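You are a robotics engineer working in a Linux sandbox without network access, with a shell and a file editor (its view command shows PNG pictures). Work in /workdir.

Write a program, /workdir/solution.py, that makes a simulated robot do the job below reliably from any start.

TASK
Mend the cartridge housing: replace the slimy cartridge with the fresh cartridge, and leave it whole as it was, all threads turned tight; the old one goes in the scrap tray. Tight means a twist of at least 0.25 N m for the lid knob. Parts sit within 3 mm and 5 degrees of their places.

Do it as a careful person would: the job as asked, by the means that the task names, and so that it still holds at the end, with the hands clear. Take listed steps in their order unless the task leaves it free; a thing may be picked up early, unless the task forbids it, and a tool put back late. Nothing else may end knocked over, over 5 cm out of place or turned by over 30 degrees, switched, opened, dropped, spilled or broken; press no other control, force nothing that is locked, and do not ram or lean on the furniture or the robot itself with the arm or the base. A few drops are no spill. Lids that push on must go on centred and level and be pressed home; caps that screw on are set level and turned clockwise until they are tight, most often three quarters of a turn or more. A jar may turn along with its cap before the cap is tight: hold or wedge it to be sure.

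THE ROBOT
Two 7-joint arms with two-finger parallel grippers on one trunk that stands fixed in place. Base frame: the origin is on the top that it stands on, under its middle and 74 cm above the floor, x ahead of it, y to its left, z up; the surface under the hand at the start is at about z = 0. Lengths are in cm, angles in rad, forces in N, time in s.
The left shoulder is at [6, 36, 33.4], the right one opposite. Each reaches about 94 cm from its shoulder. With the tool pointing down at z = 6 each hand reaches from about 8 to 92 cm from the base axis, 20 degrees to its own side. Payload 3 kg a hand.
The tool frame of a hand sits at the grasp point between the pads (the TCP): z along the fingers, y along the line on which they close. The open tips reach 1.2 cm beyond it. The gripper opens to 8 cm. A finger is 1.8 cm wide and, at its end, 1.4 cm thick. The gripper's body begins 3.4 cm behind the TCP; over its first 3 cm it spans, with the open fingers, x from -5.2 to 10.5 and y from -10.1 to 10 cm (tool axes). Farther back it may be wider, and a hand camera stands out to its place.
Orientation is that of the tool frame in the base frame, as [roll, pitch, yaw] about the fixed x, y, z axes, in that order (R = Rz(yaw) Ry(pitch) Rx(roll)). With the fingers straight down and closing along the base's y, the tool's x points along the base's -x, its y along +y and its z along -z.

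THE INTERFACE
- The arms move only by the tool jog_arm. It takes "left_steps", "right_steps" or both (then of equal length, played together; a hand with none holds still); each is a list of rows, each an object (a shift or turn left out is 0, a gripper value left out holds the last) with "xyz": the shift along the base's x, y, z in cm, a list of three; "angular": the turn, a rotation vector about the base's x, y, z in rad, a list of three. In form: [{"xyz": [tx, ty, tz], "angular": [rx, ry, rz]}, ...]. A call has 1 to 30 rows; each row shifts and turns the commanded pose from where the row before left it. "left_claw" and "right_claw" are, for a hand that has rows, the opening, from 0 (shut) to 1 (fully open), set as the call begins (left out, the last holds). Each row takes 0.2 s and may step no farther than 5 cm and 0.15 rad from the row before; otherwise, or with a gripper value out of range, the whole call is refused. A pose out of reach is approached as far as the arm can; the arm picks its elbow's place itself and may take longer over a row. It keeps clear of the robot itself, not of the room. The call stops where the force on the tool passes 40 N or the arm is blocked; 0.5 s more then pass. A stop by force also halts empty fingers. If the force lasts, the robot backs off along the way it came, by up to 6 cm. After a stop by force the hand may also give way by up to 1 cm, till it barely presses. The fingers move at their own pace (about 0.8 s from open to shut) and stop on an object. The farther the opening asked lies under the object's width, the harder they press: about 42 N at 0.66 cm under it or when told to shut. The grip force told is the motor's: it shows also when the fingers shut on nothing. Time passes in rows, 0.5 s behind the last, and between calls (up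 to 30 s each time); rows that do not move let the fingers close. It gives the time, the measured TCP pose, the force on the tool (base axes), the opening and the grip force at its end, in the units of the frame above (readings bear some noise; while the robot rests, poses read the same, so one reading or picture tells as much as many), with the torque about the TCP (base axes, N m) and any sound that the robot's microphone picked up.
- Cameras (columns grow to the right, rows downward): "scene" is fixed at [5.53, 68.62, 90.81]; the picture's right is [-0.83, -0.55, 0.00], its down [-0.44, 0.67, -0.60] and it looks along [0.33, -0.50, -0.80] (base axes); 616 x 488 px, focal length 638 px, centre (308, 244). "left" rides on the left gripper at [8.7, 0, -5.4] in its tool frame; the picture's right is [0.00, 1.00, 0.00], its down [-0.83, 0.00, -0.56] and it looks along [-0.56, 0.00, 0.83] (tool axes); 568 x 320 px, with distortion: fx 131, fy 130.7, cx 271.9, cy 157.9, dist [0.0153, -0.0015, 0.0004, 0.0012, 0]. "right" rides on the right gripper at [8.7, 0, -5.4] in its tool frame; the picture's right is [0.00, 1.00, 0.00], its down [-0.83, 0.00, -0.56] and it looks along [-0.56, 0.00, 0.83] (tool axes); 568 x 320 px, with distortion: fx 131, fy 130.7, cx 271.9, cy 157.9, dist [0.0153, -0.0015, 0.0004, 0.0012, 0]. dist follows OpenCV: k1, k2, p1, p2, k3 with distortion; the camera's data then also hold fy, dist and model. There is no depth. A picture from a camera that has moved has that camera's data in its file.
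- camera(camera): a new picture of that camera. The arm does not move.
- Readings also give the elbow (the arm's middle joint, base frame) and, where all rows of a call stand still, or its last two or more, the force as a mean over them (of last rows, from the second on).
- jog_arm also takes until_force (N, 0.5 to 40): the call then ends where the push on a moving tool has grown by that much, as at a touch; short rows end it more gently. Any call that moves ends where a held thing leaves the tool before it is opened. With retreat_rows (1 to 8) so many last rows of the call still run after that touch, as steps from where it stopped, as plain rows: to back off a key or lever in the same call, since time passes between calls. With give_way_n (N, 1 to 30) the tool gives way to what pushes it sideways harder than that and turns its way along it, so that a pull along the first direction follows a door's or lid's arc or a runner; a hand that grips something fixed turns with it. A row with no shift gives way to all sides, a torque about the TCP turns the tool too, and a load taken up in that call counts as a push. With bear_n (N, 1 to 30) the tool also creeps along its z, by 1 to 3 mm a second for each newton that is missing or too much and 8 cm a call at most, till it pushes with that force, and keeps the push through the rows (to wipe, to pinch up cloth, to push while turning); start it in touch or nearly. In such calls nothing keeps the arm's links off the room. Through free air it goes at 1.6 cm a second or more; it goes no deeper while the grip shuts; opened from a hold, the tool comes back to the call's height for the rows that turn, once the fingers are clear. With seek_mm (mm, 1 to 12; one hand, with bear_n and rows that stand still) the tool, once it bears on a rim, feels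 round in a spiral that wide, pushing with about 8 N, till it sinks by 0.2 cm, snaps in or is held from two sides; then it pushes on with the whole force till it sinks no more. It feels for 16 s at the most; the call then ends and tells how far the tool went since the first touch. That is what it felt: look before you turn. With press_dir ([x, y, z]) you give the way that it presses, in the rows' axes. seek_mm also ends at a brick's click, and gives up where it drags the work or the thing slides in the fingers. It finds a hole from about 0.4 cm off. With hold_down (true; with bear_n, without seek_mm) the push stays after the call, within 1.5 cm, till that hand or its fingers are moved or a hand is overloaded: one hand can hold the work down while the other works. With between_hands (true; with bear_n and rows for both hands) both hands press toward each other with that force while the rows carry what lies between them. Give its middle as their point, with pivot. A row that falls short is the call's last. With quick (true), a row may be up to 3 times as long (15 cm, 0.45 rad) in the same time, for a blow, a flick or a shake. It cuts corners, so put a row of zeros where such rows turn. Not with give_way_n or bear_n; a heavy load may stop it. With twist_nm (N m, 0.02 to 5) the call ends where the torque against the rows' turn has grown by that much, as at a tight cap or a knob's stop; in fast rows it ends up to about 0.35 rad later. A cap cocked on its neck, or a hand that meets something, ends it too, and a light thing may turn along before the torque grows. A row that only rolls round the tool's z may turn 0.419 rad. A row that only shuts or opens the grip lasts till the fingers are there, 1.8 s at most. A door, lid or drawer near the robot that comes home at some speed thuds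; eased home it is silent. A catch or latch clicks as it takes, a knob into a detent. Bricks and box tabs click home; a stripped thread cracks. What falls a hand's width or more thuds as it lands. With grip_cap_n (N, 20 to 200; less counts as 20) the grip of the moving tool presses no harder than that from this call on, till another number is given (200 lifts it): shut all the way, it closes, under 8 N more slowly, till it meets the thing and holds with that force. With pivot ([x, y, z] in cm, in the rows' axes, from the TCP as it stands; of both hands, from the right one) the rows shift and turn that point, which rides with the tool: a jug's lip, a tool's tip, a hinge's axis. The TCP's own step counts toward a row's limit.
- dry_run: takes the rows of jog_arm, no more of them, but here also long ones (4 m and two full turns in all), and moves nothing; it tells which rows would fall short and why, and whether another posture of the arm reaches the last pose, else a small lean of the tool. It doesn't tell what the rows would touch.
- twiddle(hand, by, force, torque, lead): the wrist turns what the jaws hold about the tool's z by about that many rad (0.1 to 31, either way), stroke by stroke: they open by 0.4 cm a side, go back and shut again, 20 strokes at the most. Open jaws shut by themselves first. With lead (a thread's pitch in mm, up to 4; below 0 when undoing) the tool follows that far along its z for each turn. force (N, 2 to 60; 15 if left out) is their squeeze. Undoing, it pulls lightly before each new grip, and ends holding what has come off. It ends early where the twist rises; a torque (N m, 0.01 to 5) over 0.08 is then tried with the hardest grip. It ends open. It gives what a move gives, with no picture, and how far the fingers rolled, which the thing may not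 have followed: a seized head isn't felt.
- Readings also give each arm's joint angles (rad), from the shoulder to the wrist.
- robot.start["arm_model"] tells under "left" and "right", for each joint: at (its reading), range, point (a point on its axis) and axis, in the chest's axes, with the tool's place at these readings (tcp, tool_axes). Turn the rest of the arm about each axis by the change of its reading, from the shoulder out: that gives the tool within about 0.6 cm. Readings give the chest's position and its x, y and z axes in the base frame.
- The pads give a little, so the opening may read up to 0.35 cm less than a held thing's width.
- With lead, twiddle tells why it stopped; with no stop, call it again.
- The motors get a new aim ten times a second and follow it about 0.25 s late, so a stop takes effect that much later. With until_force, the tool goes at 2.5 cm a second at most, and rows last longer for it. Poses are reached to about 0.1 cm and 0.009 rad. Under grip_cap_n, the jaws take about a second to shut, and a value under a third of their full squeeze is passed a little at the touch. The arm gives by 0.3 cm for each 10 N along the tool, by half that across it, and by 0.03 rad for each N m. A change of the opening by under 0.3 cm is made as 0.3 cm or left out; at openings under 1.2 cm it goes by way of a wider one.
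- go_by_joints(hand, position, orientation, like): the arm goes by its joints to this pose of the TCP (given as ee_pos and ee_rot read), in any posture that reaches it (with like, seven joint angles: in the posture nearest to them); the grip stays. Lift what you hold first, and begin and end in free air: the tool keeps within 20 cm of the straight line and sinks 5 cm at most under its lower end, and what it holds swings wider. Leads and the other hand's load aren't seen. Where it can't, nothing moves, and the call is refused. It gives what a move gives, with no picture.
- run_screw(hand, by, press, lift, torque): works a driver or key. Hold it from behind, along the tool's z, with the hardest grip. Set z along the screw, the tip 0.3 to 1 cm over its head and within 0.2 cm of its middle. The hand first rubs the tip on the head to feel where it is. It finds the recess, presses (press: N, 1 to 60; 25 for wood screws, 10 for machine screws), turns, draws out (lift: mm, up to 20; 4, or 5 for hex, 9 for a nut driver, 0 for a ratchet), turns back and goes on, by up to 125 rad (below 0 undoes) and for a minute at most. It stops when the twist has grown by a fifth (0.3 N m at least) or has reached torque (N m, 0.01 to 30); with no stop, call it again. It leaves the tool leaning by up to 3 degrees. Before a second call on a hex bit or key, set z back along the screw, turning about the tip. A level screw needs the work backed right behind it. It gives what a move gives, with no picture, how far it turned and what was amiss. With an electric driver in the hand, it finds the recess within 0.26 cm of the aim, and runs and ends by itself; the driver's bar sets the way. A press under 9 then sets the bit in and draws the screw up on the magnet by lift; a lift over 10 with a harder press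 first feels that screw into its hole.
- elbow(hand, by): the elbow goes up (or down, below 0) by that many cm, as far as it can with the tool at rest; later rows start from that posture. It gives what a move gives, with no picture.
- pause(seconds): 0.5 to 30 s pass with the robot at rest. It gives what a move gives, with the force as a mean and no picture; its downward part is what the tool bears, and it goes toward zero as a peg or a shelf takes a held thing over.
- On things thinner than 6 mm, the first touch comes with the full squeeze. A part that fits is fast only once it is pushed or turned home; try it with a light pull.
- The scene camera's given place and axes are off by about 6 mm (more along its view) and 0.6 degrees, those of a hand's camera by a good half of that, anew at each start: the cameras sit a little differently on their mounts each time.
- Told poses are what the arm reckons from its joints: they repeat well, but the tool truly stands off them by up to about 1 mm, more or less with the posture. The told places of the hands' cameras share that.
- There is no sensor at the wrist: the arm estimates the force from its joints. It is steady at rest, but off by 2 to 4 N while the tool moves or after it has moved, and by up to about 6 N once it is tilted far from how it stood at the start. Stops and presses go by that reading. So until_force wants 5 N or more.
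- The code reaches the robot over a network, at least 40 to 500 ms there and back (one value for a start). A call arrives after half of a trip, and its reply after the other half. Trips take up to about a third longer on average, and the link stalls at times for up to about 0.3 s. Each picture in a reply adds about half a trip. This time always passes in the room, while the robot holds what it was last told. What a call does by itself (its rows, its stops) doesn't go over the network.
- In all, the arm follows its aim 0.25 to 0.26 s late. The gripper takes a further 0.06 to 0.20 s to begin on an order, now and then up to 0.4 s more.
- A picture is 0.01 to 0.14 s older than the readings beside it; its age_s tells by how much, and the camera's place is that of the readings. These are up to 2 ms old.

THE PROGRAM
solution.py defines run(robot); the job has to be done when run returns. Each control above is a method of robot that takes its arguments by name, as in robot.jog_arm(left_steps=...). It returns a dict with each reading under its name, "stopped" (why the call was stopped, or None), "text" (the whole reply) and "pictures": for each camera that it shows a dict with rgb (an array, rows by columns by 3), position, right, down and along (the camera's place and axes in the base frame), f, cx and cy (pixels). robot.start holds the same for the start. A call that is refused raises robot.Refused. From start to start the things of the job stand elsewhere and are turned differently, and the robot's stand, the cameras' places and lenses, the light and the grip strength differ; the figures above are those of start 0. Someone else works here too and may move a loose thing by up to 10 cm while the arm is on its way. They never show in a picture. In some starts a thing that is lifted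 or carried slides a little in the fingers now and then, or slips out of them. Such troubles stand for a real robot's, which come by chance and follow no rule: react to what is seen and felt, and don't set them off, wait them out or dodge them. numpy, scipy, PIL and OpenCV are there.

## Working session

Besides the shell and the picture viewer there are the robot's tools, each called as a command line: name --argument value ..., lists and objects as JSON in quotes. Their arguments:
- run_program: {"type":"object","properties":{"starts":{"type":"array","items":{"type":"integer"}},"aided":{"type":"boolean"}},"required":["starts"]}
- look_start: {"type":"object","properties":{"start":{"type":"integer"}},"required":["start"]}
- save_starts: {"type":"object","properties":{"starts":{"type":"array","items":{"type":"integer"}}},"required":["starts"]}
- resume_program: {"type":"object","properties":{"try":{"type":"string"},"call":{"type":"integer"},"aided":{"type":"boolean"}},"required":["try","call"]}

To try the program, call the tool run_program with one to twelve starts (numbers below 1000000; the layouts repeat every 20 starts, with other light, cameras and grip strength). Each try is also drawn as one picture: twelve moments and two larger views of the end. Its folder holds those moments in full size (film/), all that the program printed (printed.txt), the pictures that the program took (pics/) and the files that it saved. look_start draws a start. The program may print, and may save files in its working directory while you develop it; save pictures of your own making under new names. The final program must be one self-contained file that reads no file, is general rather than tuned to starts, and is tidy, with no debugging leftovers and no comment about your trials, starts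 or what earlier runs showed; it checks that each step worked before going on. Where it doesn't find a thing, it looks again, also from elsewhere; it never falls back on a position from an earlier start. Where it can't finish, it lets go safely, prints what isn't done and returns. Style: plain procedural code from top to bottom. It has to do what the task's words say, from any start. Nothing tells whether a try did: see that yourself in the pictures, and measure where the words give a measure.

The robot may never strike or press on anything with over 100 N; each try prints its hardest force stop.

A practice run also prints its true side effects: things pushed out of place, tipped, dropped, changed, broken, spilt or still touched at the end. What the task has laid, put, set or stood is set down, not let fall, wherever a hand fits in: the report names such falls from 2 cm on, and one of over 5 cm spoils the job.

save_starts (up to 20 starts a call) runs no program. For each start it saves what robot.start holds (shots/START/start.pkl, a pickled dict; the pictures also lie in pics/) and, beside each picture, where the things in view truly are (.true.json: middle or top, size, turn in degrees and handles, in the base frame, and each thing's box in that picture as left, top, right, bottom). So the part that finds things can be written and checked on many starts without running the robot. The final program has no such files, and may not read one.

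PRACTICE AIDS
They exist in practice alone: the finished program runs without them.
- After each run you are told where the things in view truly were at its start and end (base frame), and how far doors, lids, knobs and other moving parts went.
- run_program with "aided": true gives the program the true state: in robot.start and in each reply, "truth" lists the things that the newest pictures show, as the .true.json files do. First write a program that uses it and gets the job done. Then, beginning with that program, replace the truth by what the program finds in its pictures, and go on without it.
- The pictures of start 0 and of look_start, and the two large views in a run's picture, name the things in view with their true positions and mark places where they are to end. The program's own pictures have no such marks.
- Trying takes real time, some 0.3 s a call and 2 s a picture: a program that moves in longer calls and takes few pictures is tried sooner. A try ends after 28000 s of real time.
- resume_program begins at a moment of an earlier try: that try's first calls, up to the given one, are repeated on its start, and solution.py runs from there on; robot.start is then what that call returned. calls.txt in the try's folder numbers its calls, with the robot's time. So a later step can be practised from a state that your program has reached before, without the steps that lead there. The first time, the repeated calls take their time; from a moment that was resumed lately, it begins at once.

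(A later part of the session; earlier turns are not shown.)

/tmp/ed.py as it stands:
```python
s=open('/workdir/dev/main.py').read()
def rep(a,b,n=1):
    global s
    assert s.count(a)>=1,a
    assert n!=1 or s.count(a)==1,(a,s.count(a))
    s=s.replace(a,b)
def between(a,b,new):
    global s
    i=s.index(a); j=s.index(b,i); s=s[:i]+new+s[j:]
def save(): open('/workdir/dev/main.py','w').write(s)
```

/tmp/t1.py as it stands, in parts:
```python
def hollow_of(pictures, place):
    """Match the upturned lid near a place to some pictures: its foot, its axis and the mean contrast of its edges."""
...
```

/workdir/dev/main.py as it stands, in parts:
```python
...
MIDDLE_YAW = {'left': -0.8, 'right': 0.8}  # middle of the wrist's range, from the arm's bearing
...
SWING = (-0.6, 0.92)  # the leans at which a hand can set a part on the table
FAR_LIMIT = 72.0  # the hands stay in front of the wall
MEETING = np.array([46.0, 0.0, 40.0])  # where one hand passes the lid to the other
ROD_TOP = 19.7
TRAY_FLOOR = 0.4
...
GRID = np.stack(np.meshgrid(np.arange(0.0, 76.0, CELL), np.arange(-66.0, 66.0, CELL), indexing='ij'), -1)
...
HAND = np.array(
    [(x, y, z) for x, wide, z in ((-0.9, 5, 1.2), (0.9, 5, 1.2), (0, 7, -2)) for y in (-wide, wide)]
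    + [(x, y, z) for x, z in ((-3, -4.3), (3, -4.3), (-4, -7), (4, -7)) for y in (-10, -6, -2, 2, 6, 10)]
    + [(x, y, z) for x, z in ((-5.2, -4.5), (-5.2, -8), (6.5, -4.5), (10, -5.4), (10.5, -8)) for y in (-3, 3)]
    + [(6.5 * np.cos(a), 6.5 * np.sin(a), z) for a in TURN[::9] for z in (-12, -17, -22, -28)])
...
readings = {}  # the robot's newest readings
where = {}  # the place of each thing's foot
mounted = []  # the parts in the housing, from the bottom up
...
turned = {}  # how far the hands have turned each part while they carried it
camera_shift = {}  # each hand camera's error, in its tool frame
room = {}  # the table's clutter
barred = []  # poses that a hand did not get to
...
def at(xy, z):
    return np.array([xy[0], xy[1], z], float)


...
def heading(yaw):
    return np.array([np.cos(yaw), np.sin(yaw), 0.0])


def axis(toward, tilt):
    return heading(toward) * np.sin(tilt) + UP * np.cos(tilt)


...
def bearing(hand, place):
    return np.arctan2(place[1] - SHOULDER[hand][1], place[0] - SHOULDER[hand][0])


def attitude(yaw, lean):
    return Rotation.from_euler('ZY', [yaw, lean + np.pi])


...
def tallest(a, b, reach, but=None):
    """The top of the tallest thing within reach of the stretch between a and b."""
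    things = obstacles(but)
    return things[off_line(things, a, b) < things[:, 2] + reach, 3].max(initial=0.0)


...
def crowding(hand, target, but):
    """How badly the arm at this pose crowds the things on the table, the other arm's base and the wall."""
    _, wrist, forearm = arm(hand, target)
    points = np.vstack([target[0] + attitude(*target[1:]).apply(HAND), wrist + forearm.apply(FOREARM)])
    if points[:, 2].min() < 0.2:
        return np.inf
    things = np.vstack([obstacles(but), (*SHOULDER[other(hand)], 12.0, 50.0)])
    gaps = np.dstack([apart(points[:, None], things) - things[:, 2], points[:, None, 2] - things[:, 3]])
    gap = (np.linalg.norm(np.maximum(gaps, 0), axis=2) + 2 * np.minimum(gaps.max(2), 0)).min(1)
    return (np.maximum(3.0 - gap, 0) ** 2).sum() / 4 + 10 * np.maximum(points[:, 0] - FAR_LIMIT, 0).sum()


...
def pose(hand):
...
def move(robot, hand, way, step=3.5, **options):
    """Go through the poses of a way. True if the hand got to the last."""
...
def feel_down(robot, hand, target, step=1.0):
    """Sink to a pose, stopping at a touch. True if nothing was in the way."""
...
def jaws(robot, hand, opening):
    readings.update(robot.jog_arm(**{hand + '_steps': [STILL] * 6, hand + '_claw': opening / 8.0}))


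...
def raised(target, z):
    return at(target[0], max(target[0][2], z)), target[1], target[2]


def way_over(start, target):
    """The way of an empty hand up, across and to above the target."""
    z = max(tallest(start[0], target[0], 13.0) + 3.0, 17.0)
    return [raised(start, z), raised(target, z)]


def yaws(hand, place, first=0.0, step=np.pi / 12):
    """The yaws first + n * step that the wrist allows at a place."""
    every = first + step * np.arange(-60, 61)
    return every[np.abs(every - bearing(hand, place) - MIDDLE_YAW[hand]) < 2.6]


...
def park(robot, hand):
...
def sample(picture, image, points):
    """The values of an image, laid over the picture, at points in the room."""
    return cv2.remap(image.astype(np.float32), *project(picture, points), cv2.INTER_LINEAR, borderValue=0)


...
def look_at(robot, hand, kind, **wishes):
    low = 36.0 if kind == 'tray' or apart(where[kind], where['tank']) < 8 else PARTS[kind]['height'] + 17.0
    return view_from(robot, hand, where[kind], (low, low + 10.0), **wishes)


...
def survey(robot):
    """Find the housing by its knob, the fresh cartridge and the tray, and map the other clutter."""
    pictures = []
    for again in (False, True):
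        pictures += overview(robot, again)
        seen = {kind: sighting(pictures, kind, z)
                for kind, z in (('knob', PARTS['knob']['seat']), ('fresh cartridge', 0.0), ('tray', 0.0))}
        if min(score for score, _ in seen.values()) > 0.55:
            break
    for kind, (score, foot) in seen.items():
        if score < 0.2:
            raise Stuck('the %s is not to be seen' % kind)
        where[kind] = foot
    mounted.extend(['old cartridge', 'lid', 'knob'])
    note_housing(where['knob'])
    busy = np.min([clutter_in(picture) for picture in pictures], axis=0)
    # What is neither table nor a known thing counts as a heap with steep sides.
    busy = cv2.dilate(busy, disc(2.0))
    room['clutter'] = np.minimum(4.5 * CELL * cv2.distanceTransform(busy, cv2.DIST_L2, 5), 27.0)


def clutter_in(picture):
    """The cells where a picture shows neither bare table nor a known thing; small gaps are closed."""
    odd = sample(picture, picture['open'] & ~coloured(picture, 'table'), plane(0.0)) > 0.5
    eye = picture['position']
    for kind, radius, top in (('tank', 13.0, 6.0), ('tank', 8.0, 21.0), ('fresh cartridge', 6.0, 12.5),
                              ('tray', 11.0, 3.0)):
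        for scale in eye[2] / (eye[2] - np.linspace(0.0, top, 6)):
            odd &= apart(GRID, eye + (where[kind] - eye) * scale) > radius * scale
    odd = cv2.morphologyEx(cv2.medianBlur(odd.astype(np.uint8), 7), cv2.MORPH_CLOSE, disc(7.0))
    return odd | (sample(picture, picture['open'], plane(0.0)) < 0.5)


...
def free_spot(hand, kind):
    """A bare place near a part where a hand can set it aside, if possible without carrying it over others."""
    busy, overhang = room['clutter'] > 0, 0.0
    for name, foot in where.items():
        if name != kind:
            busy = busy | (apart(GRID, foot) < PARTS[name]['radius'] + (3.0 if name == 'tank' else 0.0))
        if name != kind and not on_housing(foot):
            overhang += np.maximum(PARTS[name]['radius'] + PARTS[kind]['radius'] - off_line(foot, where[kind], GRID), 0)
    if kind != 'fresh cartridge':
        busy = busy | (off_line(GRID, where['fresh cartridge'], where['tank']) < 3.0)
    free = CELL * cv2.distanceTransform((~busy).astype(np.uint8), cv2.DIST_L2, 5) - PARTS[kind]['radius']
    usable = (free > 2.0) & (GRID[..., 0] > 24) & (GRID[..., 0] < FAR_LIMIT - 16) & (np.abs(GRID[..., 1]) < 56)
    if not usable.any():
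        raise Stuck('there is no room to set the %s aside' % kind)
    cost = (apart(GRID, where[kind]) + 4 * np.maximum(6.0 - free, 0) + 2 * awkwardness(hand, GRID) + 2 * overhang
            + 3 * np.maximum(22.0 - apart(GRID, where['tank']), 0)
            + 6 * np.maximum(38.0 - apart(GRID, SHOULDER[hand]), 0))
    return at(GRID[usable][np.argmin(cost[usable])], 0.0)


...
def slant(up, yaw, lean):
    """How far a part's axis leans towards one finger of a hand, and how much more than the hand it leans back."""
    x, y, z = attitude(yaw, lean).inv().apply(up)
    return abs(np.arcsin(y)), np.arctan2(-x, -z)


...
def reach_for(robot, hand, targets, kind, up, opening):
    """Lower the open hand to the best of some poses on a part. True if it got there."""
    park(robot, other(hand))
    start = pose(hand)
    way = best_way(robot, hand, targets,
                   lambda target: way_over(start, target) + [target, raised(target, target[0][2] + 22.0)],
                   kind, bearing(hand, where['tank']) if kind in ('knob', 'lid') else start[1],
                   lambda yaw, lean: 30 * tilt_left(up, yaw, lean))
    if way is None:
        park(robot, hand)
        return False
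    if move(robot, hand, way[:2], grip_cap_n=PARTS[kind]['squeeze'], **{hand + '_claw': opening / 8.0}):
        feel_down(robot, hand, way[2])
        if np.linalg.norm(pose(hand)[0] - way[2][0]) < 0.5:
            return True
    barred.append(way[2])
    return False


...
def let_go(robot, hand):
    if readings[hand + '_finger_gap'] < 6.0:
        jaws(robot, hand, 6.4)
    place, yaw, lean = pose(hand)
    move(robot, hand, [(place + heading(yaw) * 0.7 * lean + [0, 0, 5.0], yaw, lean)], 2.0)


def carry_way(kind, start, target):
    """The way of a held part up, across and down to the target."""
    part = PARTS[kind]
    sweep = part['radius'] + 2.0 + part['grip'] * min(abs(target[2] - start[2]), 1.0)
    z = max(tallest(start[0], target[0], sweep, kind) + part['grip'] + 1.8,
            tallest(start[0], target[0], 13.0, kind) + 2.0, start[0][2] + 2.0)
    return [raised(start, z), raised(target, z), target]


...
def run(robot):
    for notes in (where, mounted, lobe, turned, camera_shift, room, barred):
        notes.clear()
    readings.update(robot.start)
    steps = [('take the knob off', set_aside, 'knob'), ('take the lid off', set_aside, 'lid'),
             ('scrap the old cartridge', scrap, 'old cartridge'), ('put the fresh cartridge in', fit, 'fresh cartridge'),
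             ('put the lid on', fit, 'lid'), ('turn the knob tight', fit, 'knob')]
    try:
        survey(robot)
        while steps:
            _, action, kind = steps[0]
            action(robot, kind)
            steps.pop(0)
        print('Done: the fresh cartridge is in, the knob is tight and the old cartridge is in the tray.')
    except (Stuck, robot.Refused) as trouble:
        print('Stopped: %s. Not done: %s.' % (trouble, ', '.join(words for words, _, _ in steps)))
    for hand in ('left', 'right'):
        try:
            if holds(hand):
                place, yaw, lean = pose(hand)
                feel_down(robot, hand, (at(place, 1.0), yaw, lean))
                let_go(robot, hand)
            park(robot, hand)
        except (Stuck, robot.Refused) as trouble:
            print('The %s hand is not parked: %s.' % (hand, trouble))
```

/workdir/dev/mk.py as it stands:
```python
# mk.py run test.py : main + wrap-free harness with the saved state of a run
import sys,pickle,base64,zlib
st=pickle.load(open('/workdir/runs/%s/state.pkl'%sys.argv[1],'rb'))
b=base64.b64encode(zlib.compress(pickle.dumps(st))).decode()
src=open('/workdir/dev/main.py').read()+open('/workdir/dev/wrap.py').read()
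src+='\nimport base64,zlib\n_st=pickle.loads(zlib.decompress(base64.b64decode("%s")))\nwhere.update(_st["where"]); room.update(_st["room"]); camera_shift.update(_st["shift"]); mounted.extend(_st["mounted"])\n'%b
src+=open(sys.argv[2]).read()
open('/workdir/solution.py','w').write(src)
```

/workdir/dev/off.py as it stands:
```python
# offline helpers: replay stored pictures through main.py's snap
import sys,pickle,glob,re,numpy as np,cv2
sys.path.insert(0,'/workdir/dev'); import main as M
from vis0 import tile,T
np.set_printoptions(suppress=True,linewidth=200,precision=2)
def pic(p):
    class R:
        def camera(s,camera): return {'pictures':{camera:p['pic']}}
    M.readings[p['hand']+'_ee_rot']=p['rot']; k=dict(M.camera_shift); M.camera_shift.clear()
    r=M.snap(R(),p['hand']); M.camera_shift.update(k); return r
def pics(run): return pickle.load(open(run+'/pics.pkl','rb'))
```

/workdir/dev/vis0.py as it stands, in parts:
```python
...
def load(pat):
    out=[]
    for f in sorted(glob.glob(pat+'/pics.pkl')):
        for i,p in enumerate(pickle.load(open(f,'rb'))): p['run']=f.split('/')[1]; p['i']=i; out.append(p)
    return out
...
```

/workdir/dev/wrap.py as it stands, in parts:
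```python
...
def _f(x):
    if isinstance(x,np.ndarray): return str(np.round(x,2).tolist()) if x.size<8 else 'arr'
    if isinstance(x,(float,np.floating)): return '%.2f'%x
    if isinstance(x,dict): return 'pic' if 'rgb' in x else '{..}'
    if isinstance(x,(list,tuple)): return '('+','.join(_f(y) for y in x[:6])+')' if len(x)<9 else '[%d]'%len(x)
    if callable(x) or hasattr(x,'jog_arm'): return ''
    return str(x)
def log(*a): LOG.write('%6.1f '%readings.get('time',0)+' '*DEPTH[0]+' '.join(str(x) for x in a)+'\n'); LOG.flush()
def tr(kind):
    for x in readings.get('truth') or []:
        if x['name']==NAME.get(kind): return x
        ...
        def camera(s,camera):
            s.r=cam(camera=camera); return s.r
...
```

View /workdir/runs/047_start216/film.png

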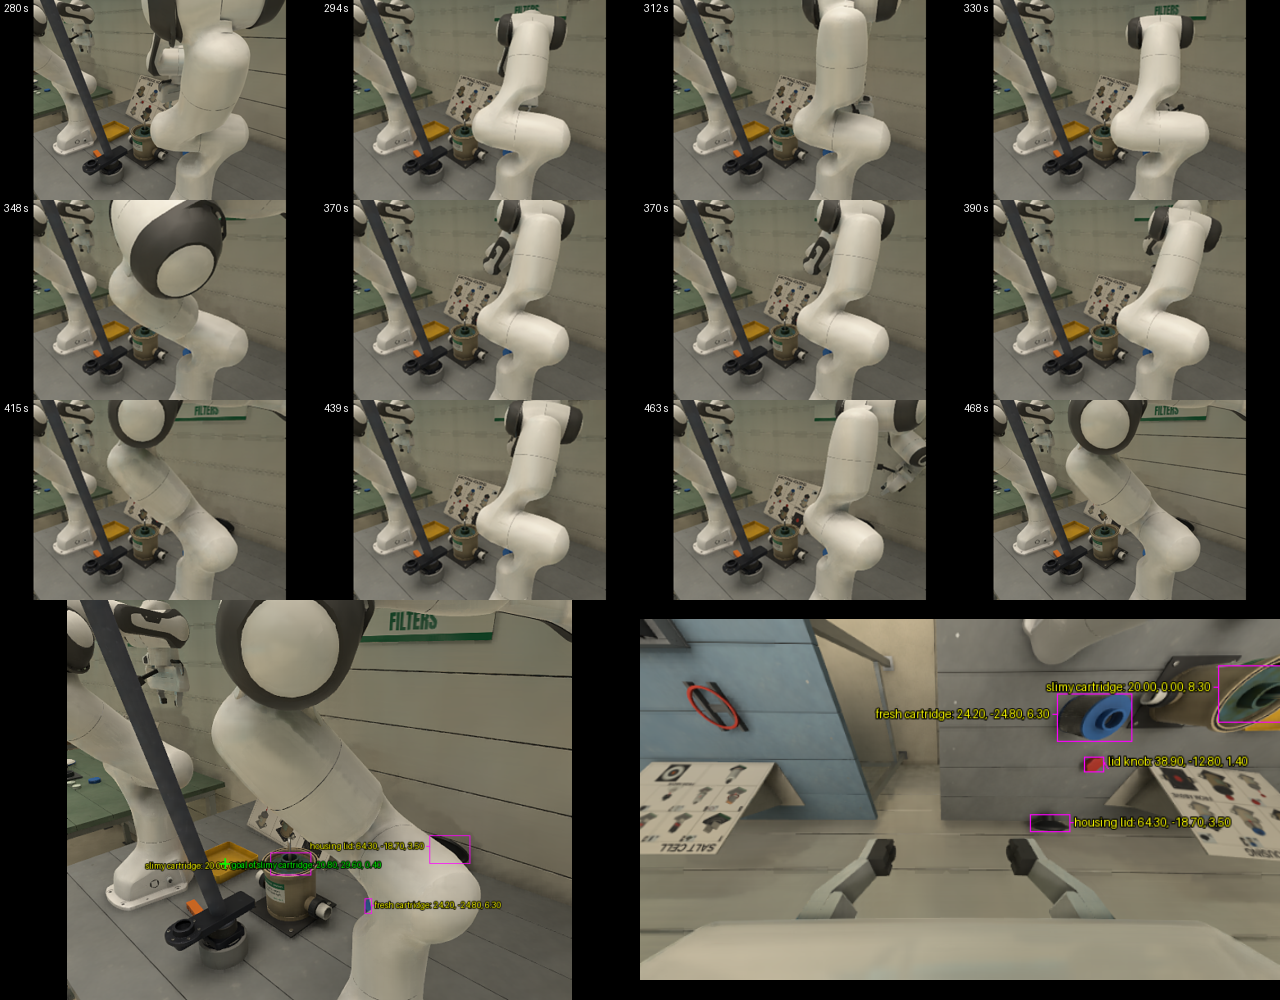

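```bash
cd /workdir; cat > /tmp/w.py <<'E'
import sys,re,glob; sys.path.insert(0,'/workdir/dev')
import numpy as np, main as M
def far(p,y,l): return (np.array(p)+M.attitude(y,l).apply(M.HAND))[:,0].max()
for p,y,l in (([52.54,-22.62,22.38],.87,.96),([55.39,-27.34,27.52],-.86,.71),([57.95,-13.54,29.51],.88,.55),([57.58,-26.55,30.02],-1.04,.71),([58.48,-18.49,30.04],1.13,.57),([58.25,-17.82,35.03],1.08,.56),([57.95,-29.63,30.63],-1.25,.68)):
    print('contact at model x %.1f'%far(p,y,l))
# how far did the ways of whole runs go?
pat=re.compile(r'\(\[([-\d.]+), ([-\d.]+), ([-\d.]+)\],([-\d.]+),([-\d.]+)\)')
for f in sorted(glob.glob('runs/04[1-5]_*/log.txt')):
    worst=(0,); end=0
    for line in open(f):
        if 'best_way' in line:
            W=np.array(pat.findall(line),float)
            for a,b in zip(W,W[1:]):
                end=max(end,far(b[:3],*b[3:]))
                for s in np.linspace(0,1,12):
                    c=a+s*(b-a); worst=max(worst,(far(c[:3],*c[3:]),line.split()[0]))
    if worst[0]>72.5: print(f[5:-8],'way %.1f at t%s, ends %.1f'%(*worst,end))
E
python3 /tmp/w.py; grep -h -B1 -A1 "blocked" runs/045_start218/log.txt runs/042_start150/log.txt | cut -c1-300; grep -n "pick -> True" runs/045_start215/log.txt | cut -c1-90; grep -E " 2[0-2][0-9]\.[0-9] s" runs/045_start215/calls.txt | tr '\n' ';'
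```

```text
contact at model x 72.5
contact at model x 73.1
contact at model x 73.3
contact at model x 72.5
contact at model x 70.8
contact at model x 71.1
contact at model x 69.8
041_start138 way 74.6 at t565.6, ends 70.9
041_start139 way 75.9 at t4.2, ends 68.7
041_start141 way 72.6 at t196.8, ends 71.0
041_start144 way 75.4 at t405.4, ends 70.0
041_start145 way 73.4 at t386.4, ends 71.8
042_start150 way 77.7 at t411.6, ends 71.6
042_start153 way 73.5 at t430.7, ends 71.0
042_start154 way 74.7 at t472.0, ends 70.8
042_start159 way 76.0 at t5.8, ends 70.7
042_start161 way 72.8 at t202.8, ends 71.2
044_start204 way 74.4 at t385.2, ends 69.3
044_start205 way 72.9 at t375.0, ends 67.8
044_start207 way 76.4 at t202.1, ends 71.9
044_start209 way 75.0 at t382.5, ends 69.4
044_start211 way 75.3 at t384.3, ends 69.8
045_start212 way 75.6 at t405.2, ends 71.3
045_start214 way 77.1 at t395.2, ends 71.9
045_start217 way 72.9 at t562.2, ends 71.7
045_start218 way 78.3 at t452.8, ends 71.3
045_start219 way 76.0 at t3.8, ends 70.3
 452.8    best_way  right  None 1.05 -> (([53.46, -8.33, 23.0],1.05,0.72),([56.47, -9.82, 17.0],-1.05,0.71),([56.47, -9.82, 13.02],-1.05,0.71)) 
 456.2    move  right (([53.46, -8.33, 23.0],1.05,0.72),([56.47, -9.82, 17.0],-1.05,0.71)) -> False at ([54.54, -8.45, 20.48],0.10,0.72) j56 [-0.073, 1.688] gap 8.01 F [0.3, -1.6, 0.3] stopped in row 13 (right hand): the arm was blocked; the commanded pose is now the measured one 
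 461.4    best_way  right  None 0.00 -> (([27.97, -62.03, 45.01],0.00,0.00),([56.47, -9.82, 17.0],-1.05,0.71),([56.47, -9.82, 13.02],-1.05,0.71)) 
--
 411.6    best_way  right  None -0.78 -> (([52.93, -2.66, 17.0],-0.78,0.71),([56.54, -3.24, 17.0],1.05,0.71),([56.54, -3.24, 13.02],1.05,0.71)) 
 416.0    move  right (([52.93, -2.66, 17.0],-0.78,0.71),([56.54, -3.24, 17.0],1.05,0.71)) -> False at ([53.48, -2.98, 17.03],0.11,0.71) j56 [-0.059, 1.623] gap 7.98 F [0.9, -0.1, 0.1] stopped in row 13 (right hand): the arm was blocked (hand on something outside); the commanded pose is now the 
 421.6    best_way  right  None 0.00 -> (([28.07, -62.01, 44.97],0.00,0.01),([56.54, -3.24, 17.0],1.05,0.71),([56.54, -3.24, 13.02],1.05,0.71)) 
37: 176.4   pick -> True at ([29.98, -0.0, 21.32],4.26,0.00) j56 [0.042, 0.702] gap 4.36 F
69: 220.9   pick -> True at ([30.09, 0.07, 17.98],1.05,0.00) j56 [0.086, 0.611] gap 4.36 F
119: 281.4   pick -> True at ([30.15, -0.08, 14.16],-0.26,0.72) j56 [0.269, 1.267] gap 4.1
163: 332.5    pick -> True at ([20.13, -26.51, 12.13],0.26,0.71) j56 [0.248, 1.11] gap 4.1
202: 376.1    pick -> True at ([51.68, -8.73, 5.22],0.79,0.45) j56 [-0.436, 1.121] gap 4.2
241: 420.6    pick -> True at ([40.44, -19.47, 1.97],-0.44,0.80) j56 [0.321, 0.974] gap 4.
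42 203.4 s jog_arm;43 207.3 s jog_arm;44 207.4 s camera;45 207.8 s dry_run;46 211.2 s jog_arm;47 211.4 s camera;48 211.7 s dry_run;49 214.6 s jog_arm;50 217.5 s jog_arm;51 218.7 s jog_arm;52 220.9 s jog_arm;53 221.1 s dry_run;54 224.5 s jog_arm;
```

```bash
cd /workdir; cat > /tmp/w2.py <<'E'
import sys; sys.path.insert(0,'/workdir/dev')
from off import *
ims=[];out=[]
for f in sorted(glob.glob('runs/04[1245]_*')):
    P=pics(f)[:2]; st=pickle.load(open(f+'/state.pkl','rb')); ps=[pic(p) for p in P]
    xs=np.arange(55,100,0.25); G=np.stack(np.meshgrid(xs,np.arange(-45,5,0.5),0.0,indexing='ij'),-1)[:,:,0]
    hue=np.median(np.hstack([M.sample(p,np.log(p['rgb']+0.02),G) for p in ps]),axis=1)
    step=np.abs(hue[8:]-hue[:-8]).sum(1); i=step.argmax()
    out.append('%s:%.0f/%.1f(%.2f)'%(f[-3:],st['where']['tank'][0],xs[i+4]-st['where']['tank'][0],step[i]))
    if len(ims)<12:
        G=np.stack(np.meshgrid(np.arange(105,40,-0.3),np.arange(20,-45,-0.3),0.0,indexing='ij'),-1)[:,:,0]
        im=np.clip(M.sample(ps[0],ps[0]['rgb'],G)*130,0,255).astype(np.uint8); r=int((105-st['where']['tank'][0]-53)/0.3); im[r,:15]=(255,0,0); ims.append(im)
print(' '.join(out))
cv2.imwrite('/tmp/v.png',np.vstack([np.hstack(ims[:6]),np.hstack(ims[6:])])[...,::-1])
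E
python3 /tmp/w2.py
```

```text
123:25/71.1(0.86) 135:30/33.3(0.65) 136:20/51.4(0.51) 137:35/50.4(0.37) 138:25/50.5(0.40) 139:25/51.4(0.40) 140:35/50.3(0.41) 141:35/55.8(0.61) 142:35/51.5(0.33) 143:25/71.4(0.86) 144:30/47.3(0.44) 145:25/69.7(0.51) 146:25/70.1(0.68) 147:35/21.4(0.78) 148:30/47.8(0.34) 149:25/54.2(0.93) 150:25/32.0(0.45) 151:25/69.9(1.23) 152:30/55.5(0.71) 153:35/21.0(0.53) 154:30/51.0(0.37) 156:20/48.9(0.45) 159:25/70.4(0.78) 161:35/48.0(0.40) 200:35/50.2(0.40) 201:35/21.4(0.72) 202:35/50.6(0.44) 203:25/70.3(0.85) 204:30/55.3(0.82) 205:25/72.0(0.61) 206:25/70.4(0.85) 207:35/56.5(0.45) 208:30/32.3(0.41) 209:25/50.3(0.37) 210:25/72.0(1.27) 211:25/69.9(1.24) 212:30/32.2(0.38) 213:35/32.6(0.41) 214:30/33.0(0.57) 215:30/32.8(0.39) 216:20/67.4(0.53) 217:35/32.9(0.38) 218:25/69.4(0.95) 219:25/71.7(0.92) 220:35/32.4(0.44) 221:35/32.1(0.55) 222:35/32.6(0.45) 223:25/50.5(0.47)
```

View /tmp/v.png

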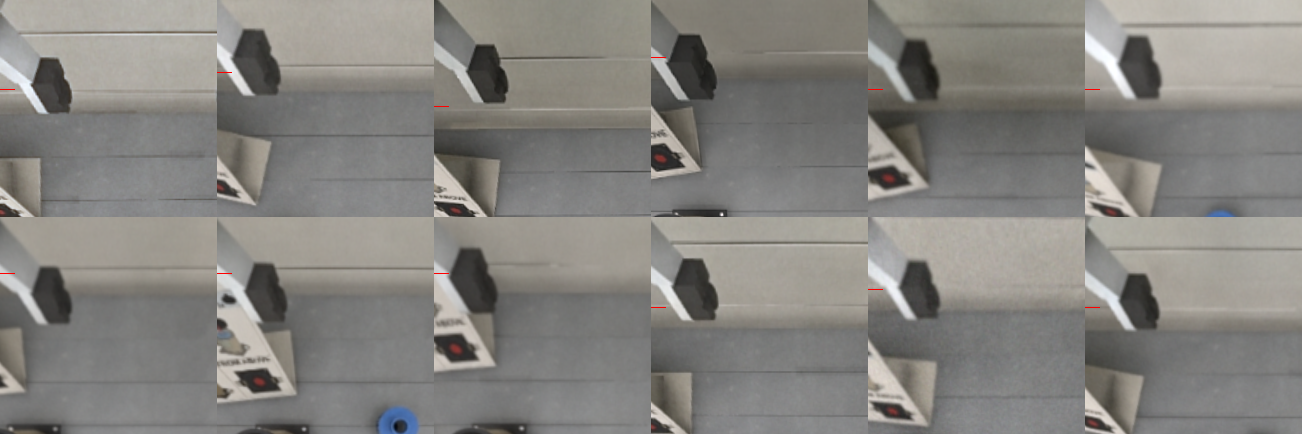

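```bash
cd /workdir; cat > /tmp/w2.py <<'E'
import sys; sys.path.insert(0,'/workdir/dev')
from off import *
out=[]
for f in sorted(glob.glob('runs/0[34]*_*')):
    if f[5:8] in('046','047','043'): continue
    try: P=pics(f)[:2]; st=pickle.load(open(f+'/state.pkl','rb'))
    except Exception: continue
    ps=[pic(p) for p in P]
    xs=np.arange(50,100,0.5); G=np.stack(np.meshgrid(xs,np.arange(-45,5,0.5),0.0,indexing='ij'),-1)[:,:,0]
    hue=np.median(np.hstack([M.sample(p,p['hue'][...,1],G) for p in ps]),axis=1)
    step=np.convolve(hue,[1]*6+[-1]*6,'valid')/6; i=step.argmax()
    out.append((xs[i+6]-st['where']['tank'][0],step[i],f[-3:]))
d=np.array([o[0] for o in out]); print(len(d),np.percentile(d,[0,5,50,95,100]),min(o[1] for o in out),[o for o in out if abs(o[0]-np.median(d))>1.5])
E
python3 /tmp/w2.py
```

```text
133 [18.04 46.15 46.9  47.48 47.79] 0.0 [(np.float64(18.03739839763648), np.float64(0.0), 'rt1')]
```

```bash
cd /workdir; cp dev/main_v7.py dev/main.py; cat > /tmp/e.py <<'E'
exec(open('/tmp/ed.py').read())
rep('''FAR_LIMIT = 72.0  # the hands stay in front of the wall
''','''MEETING = np.array([46.0, 0.0, 40.0])  # where one hand passes the lid to the other
''')
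rep('''room = {}  # the table's clutter''','''room = {}  # the table's clutter, and how far ahead the hands may go''')
rep('''    """How badly the arm at this pose crowds the things on the table, the other arm's base and the wall."""''',
'''    """How badly the arm at this pose crowds the things on the table and the other arm's base."""''')
rep('''    if points[:, 2].min() < 0.2:''','''    if points[:, 2].min() < 0.2 or points[:, 0].max() > room['ahead']:''')
rep('''.sum() / 4 + 10 * np.maximum(points[:, 0] - FAR_LIMIT, 0).sum()''','''.sum() / 4''')
between('def way_over(start, target):','def yaws(','''def way_across(start, target, height):
    """The way up, across and to above the target, at the height that a stretch needs and clear of the wall."""
    swing = max(attitude(*angles).apply(HAND)[:, 0].max() for angles in np.linspace(start[1:], target[1:], 12))
    way = [start, target]
    if max(start[0][0], target[0][0]) + swing > room['ahead']:
        way[1:1] = [(np.minimum(place, [room['ahead'] - swing, np.inf, np.inf]), yaw, lean) for place, yaw, lean in way]
    z = max(height(a[0], b[0]) for a, b in zip(way, way[1:]))
    return [raised(stop, z) for stop in way]


def way_over(start, target):
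    """The way of an empty hand to above the target."""
    return way_across(start, target, lambda a, b: max(tallest(a, b, 13.0) + 3.0, 17.0))


''')
rep('''    z = max(tallest(start[0], target[0], sweep, kind) + part['grip'] + 1.8,
            tallest(start[0], target[0], 13.0, kind) + 2.0, start[0][2] + 2.0)
    return [raised(start, z), raised(target, z), target]''',
'''    return way_across(start, target, lambda a, b: max(tallest(a, b, sweep, kind) + part['grip'] + 1.8,
                                                      tallest(a, b, 13.0, kind) + 2.0, start[0][2] + 2.0)) + [target]''')
rep('''    if move(robot, hand, way[:2], grip_cap_n''','''    if move(robot, hand, way[:-2], grip_cap_n''')
rep('''        feel_down(robot, hand, way[2])
        if np.linalg.norm(pose(hand)[0] - way[2][0]) < 0.5:
            return True
    barred.append(way[2])''','''        feel_down(robot, hand, way[-2])
        if np.linalg.norm(pose(hand)[0] - way[-2][0]) < 0.5:
            return True
    barred.append(way[-2])''')
rep('''    usable = (free > 2.0) & (GRID[..., 0] > 24) & (GRID[..., 0] < FAR_LIMIT - 16) & (np.abs(GRID[..., 1]) < 56)''',
'''    usable = (free > 2.0) & (GRID[..., 0] > 24) & (GRID[..., 0] < room['ahead'] - 16) & (np.abs(GRID) < 56).all(-1)''')
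rep('''    mounted.extend(['old cartridge', 'lid', 'knob'])
''','''    room['ahead'] = table_edge(pictures) + 2.0
    mounted.extend(['old cartridge', 'lid', 'knob'])
''')
rep('''def clutter_in(picture):''','''def table_edge(pictures):
    """How far ahead the grey table ends in front of the yellower wall."""
    xs = np.arange(58.0, 100.0, 0.5)
    strip = np.stack(np.meshgrid(xs, np.arange(-45.0, 5.0), 0.0, indexing='ij'), -1)[:, :, 0]
    yellow = np.median(np.hstack([sample(picture, picture['hue'][..., 1], strip) for picture in pictures]), axis=1)
    return xs[np.argmax(np.convolve(yellow, np.repeat([1, -1], 6), 'valid')) + 6]


def clutter_in(picture):''')
rep('''    readings.update(robot.start)
    steps''','''    readings.update(robot.start)
    room['ahead'] = 68.0
    steps''')
save()
E
python3 /tmp/e.py; python3 - <<'E'
import sys; sys.path.insert(0,'/workdir/dev')
import main as M, numpy as np
for xy in ((42,-24),(40,8),(32,-34),(30,4)):
    y,l=0.0,0.35; p=M.at(xy,54)-M.attitude(y,l).apply(M.CAMERA_IN_TOOL); print(xy,(p+M.attitude(y,l).apply(M.HAND))[:,0].max())
E
grep -h "snap 0\|snap 1 " runs/045_start21[0-9]/log.txt | head -4; head -3 runs/045_start219/log.txt | cut -c1-200
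```

```text
(42, -24) 64.02795568377336
(40, 8) 62.02795568377336
(32, -34) 54.02795568377336
(30, 4) 52.02795568377336
   7.2  snap 0 right [42.09, -24.0, 53.99] 0.00
  10.7  snap 1 right [40.01, 8.12, 53.98] 0.00
   6.1  snap 0 right [41.98, -23.94, 53.96] -0.00
  10.0  snap 1 right [40.01, 8.1, 53.96] -0.00
   0.0 > survey 
   3.8  best_way  right  None 0.00 -> (([69.45, -36.0, 39.05],0.00,-0.00),([48.32, -24.0, 45.94],0.00,0.35),([48.32, -24.0, 45.94],0.00,0.35)) 
   6.8  snap 0 right [42.03, -23.91, 53.97] -0.00
```

```bash
cd /workdir; (cat dev/hollow.py; cat <<'E'
def truth(robot,hand):
    r=robot.camera(camera=hand); t=[x for x in r.get('truth') or [] if x['name']=='housing lid']
    return t[0] if t else None
def inhand(robot,hand,tag):
    t=truth(robot,hand); T=attitude(*pose(hand)[1:])
    print('  ',tag,'gap',readings[hand+'_finger_gap'],'lean %.2f'%pose(hand)[2],'in hand',t and _f(T.inv().apply(t['centre']-pose(hand)[0])),'tilt',t and t['tilt'])
def _run(robot):
    readings.update(robot.start); room['ahead']=79.0
    h=np.pi/2; Y=np.array([0,1.,0]); X=np.array([1.,0,0])
    move(robot,'right',[raised(pose('right'),40),(MEETING,h,0.0),(MEETING,h,-h)])
    g=MEETING+4.25*Y+5.9*X
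    move(robot,'left',[(g+25*Y+[0,0,5],-h,0.0),(g+9*Y,-h,-h)],left_claw=0.6)
    move(robot,'left',[(g,-h,-h)],1.0); jaws(robot,'left',0.0); jaws(robot,'right',7.2)
    move(robot,'right',[(MEETING-9*Y,h,-h),(MEETING-25*Y+[0,0,5],h,0.0)]); inhand(robot,'left','level')
    park(robot,'right')
    move(robot,'left',[(g,-h,0.0)]); inhand(robot,'left','down')
    move(robot,'left',[(at((52,-20),20),-h,0.0)]); inhand(robot,'left','moved')
    feel_down(robot,'left',(at((52,-20),4.9),-h,0.0)); inhand(robot,'left','set'); jaws(robot,'left',5.0)
    move(robot,'left',[(at((52,-20),20),-h,0.0)]); inhand(robot,'left','free'); park(robot,'left')
E
) > /tmp/t1.py; python3 dev/mk.py 045_start215 /tmp/t1.py
```

```text
(no output)
```

resume_program --try "045_start215" --call 52 --aided true

```text
start 215: the program ran to its end; ended at 282 s after 23 calls; force stops 0; side effects: none; picture: runs/048_start215/film.png
truly, at the start (base frame, cm): fresh cartridge middle [20.0, -26.5, 6.3], turned -61.0 degrees; housing lid middle [30.0, 0.0, 15.6], turned -90.0 degrees; lid knob middle [30.0, 0.0, 19.9], turned -90.0 degrees; scrap top [25.0, 28.8, 0.4], turned -95.0 degrees; leaflet middle [57.1, 26.1, 13.3], turned -103.0 degrees
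truly, at the end (base frame, cm): fresh cartridge middle [20.0, -26.5, 6.3], turned -61.0 degrees; housing lid middle [47.3, -19.8, 2.9], turned 59.0 degrees; lid knob middle [39.1, -19.2, 1.4], turned -146.0 degrees; slimy cartridge middle [30.0, 0.0, 8.3], turned -90.0 degrees; scrap top [25.0, 28.8, 0.4], turned -95.0 degrees
   level gap 1.84 lean -1.57 in hand [0.15, -5.32, 3.33] tilt 90
   down gap 1.84 lean 0.00 in hand [0.17, -5.3, 3.34] tilt 168
   moved gap 1.84 lean -0.00 in hand [0.16, -5.33, 3.39] tilt 169
   set gap 1.84 lean 0.00 in hand [0.18, -5.29, 3.27] tilt 169
   free gap 5.04 lean 0.01 in hand [0.06, -4.65, 17.04] tilt 180
end t282
```

```bash
cd /workdir; tail -1 runs/048_start215/calls.txt; (cat dev/hollow.py; cat <<'E'
def truth(robot,hand):
    r=robot.camera(camera=hand); t=[x for x in r.get('truth') or [] if x['name']=='housing lid']
    return t[0] if t else None
def _run(robot):
    readings.update(robot.start); turned.clear(); rng=np.random.default_rng(5)
    where['knob']=np.array([39.1,-19.2,0]); mounted[:]=['old cartridge']; where['fresh cartridge']=np.array([20,-26.5,0]); where['old cartridge']=np.array([30,0,2.])
    hand='right'; where['lid']=np.array([48,-21,0.])
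    for i in range(8):
        middle = bearing(hand, where['lid']) + MIDDLE_YAW[hand]
        pictures = [look_at(robot, hand, 'lid', liked_yaw=middle + side, side=side) for side in (-1.2, 0.0, 1.2)]
        t=tr('lid'); foot,up,sc=hollow_of(pictures,at(where['lid'],0))
        print(len(PICS)-3,'est',_f(foot+up*2.9),'%.0f'%np.degrees(np.arccos(up[2])),_f(up),'%.2f'%sc,'true',t['centre'],t['tilt'])
        if t['tilt']<90: break
        where['lid']=foot
        targets = [(foot + up + side * heading(yaw + np.pi / 2), yaw, lean) for side in (-5.9, 5.9)
               for yaw in yaws(hand, foot, np.arctan2(up[1], up[0])) for lean in np.arange(-0.75, 0.95, 0.15)
               if (np.abs(slant(-up, yaw, lean)) < (0.12, 0.4)).all()]
        if not reach_for(robot, hand, targets, 'lid', -up, 6.0): print('no reach'); let_go(robot,hand); continue
        jaws(robot,hand,0.0); p0=pose(hand)
        yaw=rng.choice(yaws(hand,at((45,-35),0))[3:-3]); side=np.sign((foot - p0[0]) @ heading(p0[1] + np.pi / 2)); skew=slant(-up,*p0[1:])[1]
        spot=at((rng.uniform(45,50),rng.uniform(-40,-34)),0)
        pl=spot-side*5.9*heading(yaw+np.pi/2)
        move(robot,hand,[raised(p0,20),(at(pl,20),yaw,0.0)])
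        t=truth(robot,hand); T=attitude(*pose(hand)[1:])
        print('   gap',readings[hand+'_finger_gap'],'side',side,'lean %.2f skew %.2f'%(p0[2],skew),'in hand',t and (_f(T.inv().apply(t['centre']-pose(hand)[0])),t['tilt']))
        lean=np.clip((0.7,0.1,0.75,-0.6,0.7,0.2,0.8,0.6)[i]-skew,-0.6,0.85)
        move(robot,hand,[(at(pl,10),yaw,lean)]); feel_down(robot,hand,(at(pl,5.0),yaw,lean)); jaws(robot,hand,6.0)
        move(robot,hand,[(pose(hand)[0]+4*axis(yaw,lean),yaw,lean),(at(pose(hand)[0]+4*axis(yaw,lean),22),yaw,lean)])
        t=truth(robot,hand); where['lid']=at(t['centre'] if t else spot,0)+[*rng.uniform(-2,2,2),0]
E
) > /tmp/t1.py; python3 dev/mk.py 048_start215 /tmp/t1.py
```

```text
75 282.3 s elbow
```

resume_program --try "048_start215" --call 75 --aided true

```text
start 215: the program ran to its end; ended at 706 s after 193 calls; force stops 0; side effects: none; picture: runs/049_start215/film.png
truly, at the start (base frame, cm): fresh cartridge middle [20.0, -26.5, 6.3], turned -61.0 degrees; housing lid middle [30.0, 0.0, 15.6], turned -90.0 degrees; lid knob middle [30.0, 0.0, 19.9], turned -90.0 degrees; scrap top [25.0, 28.8, 0.4], turned -95.0 degrees; leaflet middle [57.1, 26.1, 13.3], turned -103.0 degrees
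truly, at the end (base frame, cm): fresh cartridge middle [20.0, -26.5, 6.3], turned -61.0 degrees; housing lid middle [47.9, -38.8, 3.6], turned 71.0 degrees; slimy cartridge middle [30.0, 0.0, 8.3], turned -90.0 degrees; scrap top [25.0, 28.8, 0.4], turned -95.0 degrees
0 est [47.39, -19.68, 2.71] 179 [0.01, -0.01, -1.0] 0.71 true [47.3, -19.8, 2.9] 180
   gap 1.8 side 1.0 lean 0.30 skew -0.30 in hand ('[-0.7, 5.36, 3.17]', 160)
3 est [49.3, -38.01, 3.5] 136 [0.19, -0.67, -0.72] 0.55 true [49.2, -38.0, 3.6] 136
   gap 1.84 side 1.0 lean 0.45 skew 0.32 in hand ('[1.05, 5.61, 3.11]', 160)
6 est [47.7, -37.68, 2.71] 179 [0.0, -0.01, -1.0] 0.72 true [47.6, -37.8, 2.9] 180
   gap 0.0 side 1.0 lean 0.30 skew -0.30 in hand ('[8.11, 0.17, 17.14]', 180)
9 est [38.71, -41.86, 2.71] 180 [0.0, -0.0, -1.0] 0.72 true [38.6, -41.9, 2.9] 180
   gap 1.84 side 1.0 lean 0.29 skew -0.30 in hand ('[-0.92, 5.11, 3.39]', 156)
12 est [47.87, -33.9, 3.49] 137 [-0.31, 0.6, -0.73] 0.50 true [47.9, -34.0, 3.6] 136
   gap 1.72 side 1.0 lean -0.60 skew -0.14 in hand ('[-0.63, 5.44, 3.29]', 168)
15 est [47.55, -38.57, 3.5] 137 [-0.25, -0.64, -0.73] 0.59 true [47.5, -38.6, 3.6] 136
   gap 1.84 side 1.0 lean 0.75 skew 0.01 in hand ('[0.18, 5.58, 3.2]', 172)
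18 est [45.84, -37.17, 2.69] 179 [0.01, -0.01, -1.0] 0.72 true [45.8, -37.3, 2.9] 180
   gap 1.84 side -1.0 lean 0.29 skew -0.31 in hand ('[-0.78, -5.06, 3.37]', 157)
21 est [48.71, -41.14, 3.53] 138 [-0.61, -0.3, -0.74] 0.47 true [48.6, -41.2, 3.6] 136
   gap 1.88 side -1.0 lean 0.45 skew 0.29 in hand ('[1.26, -5.51, 2.98]', 163)
end t705
```

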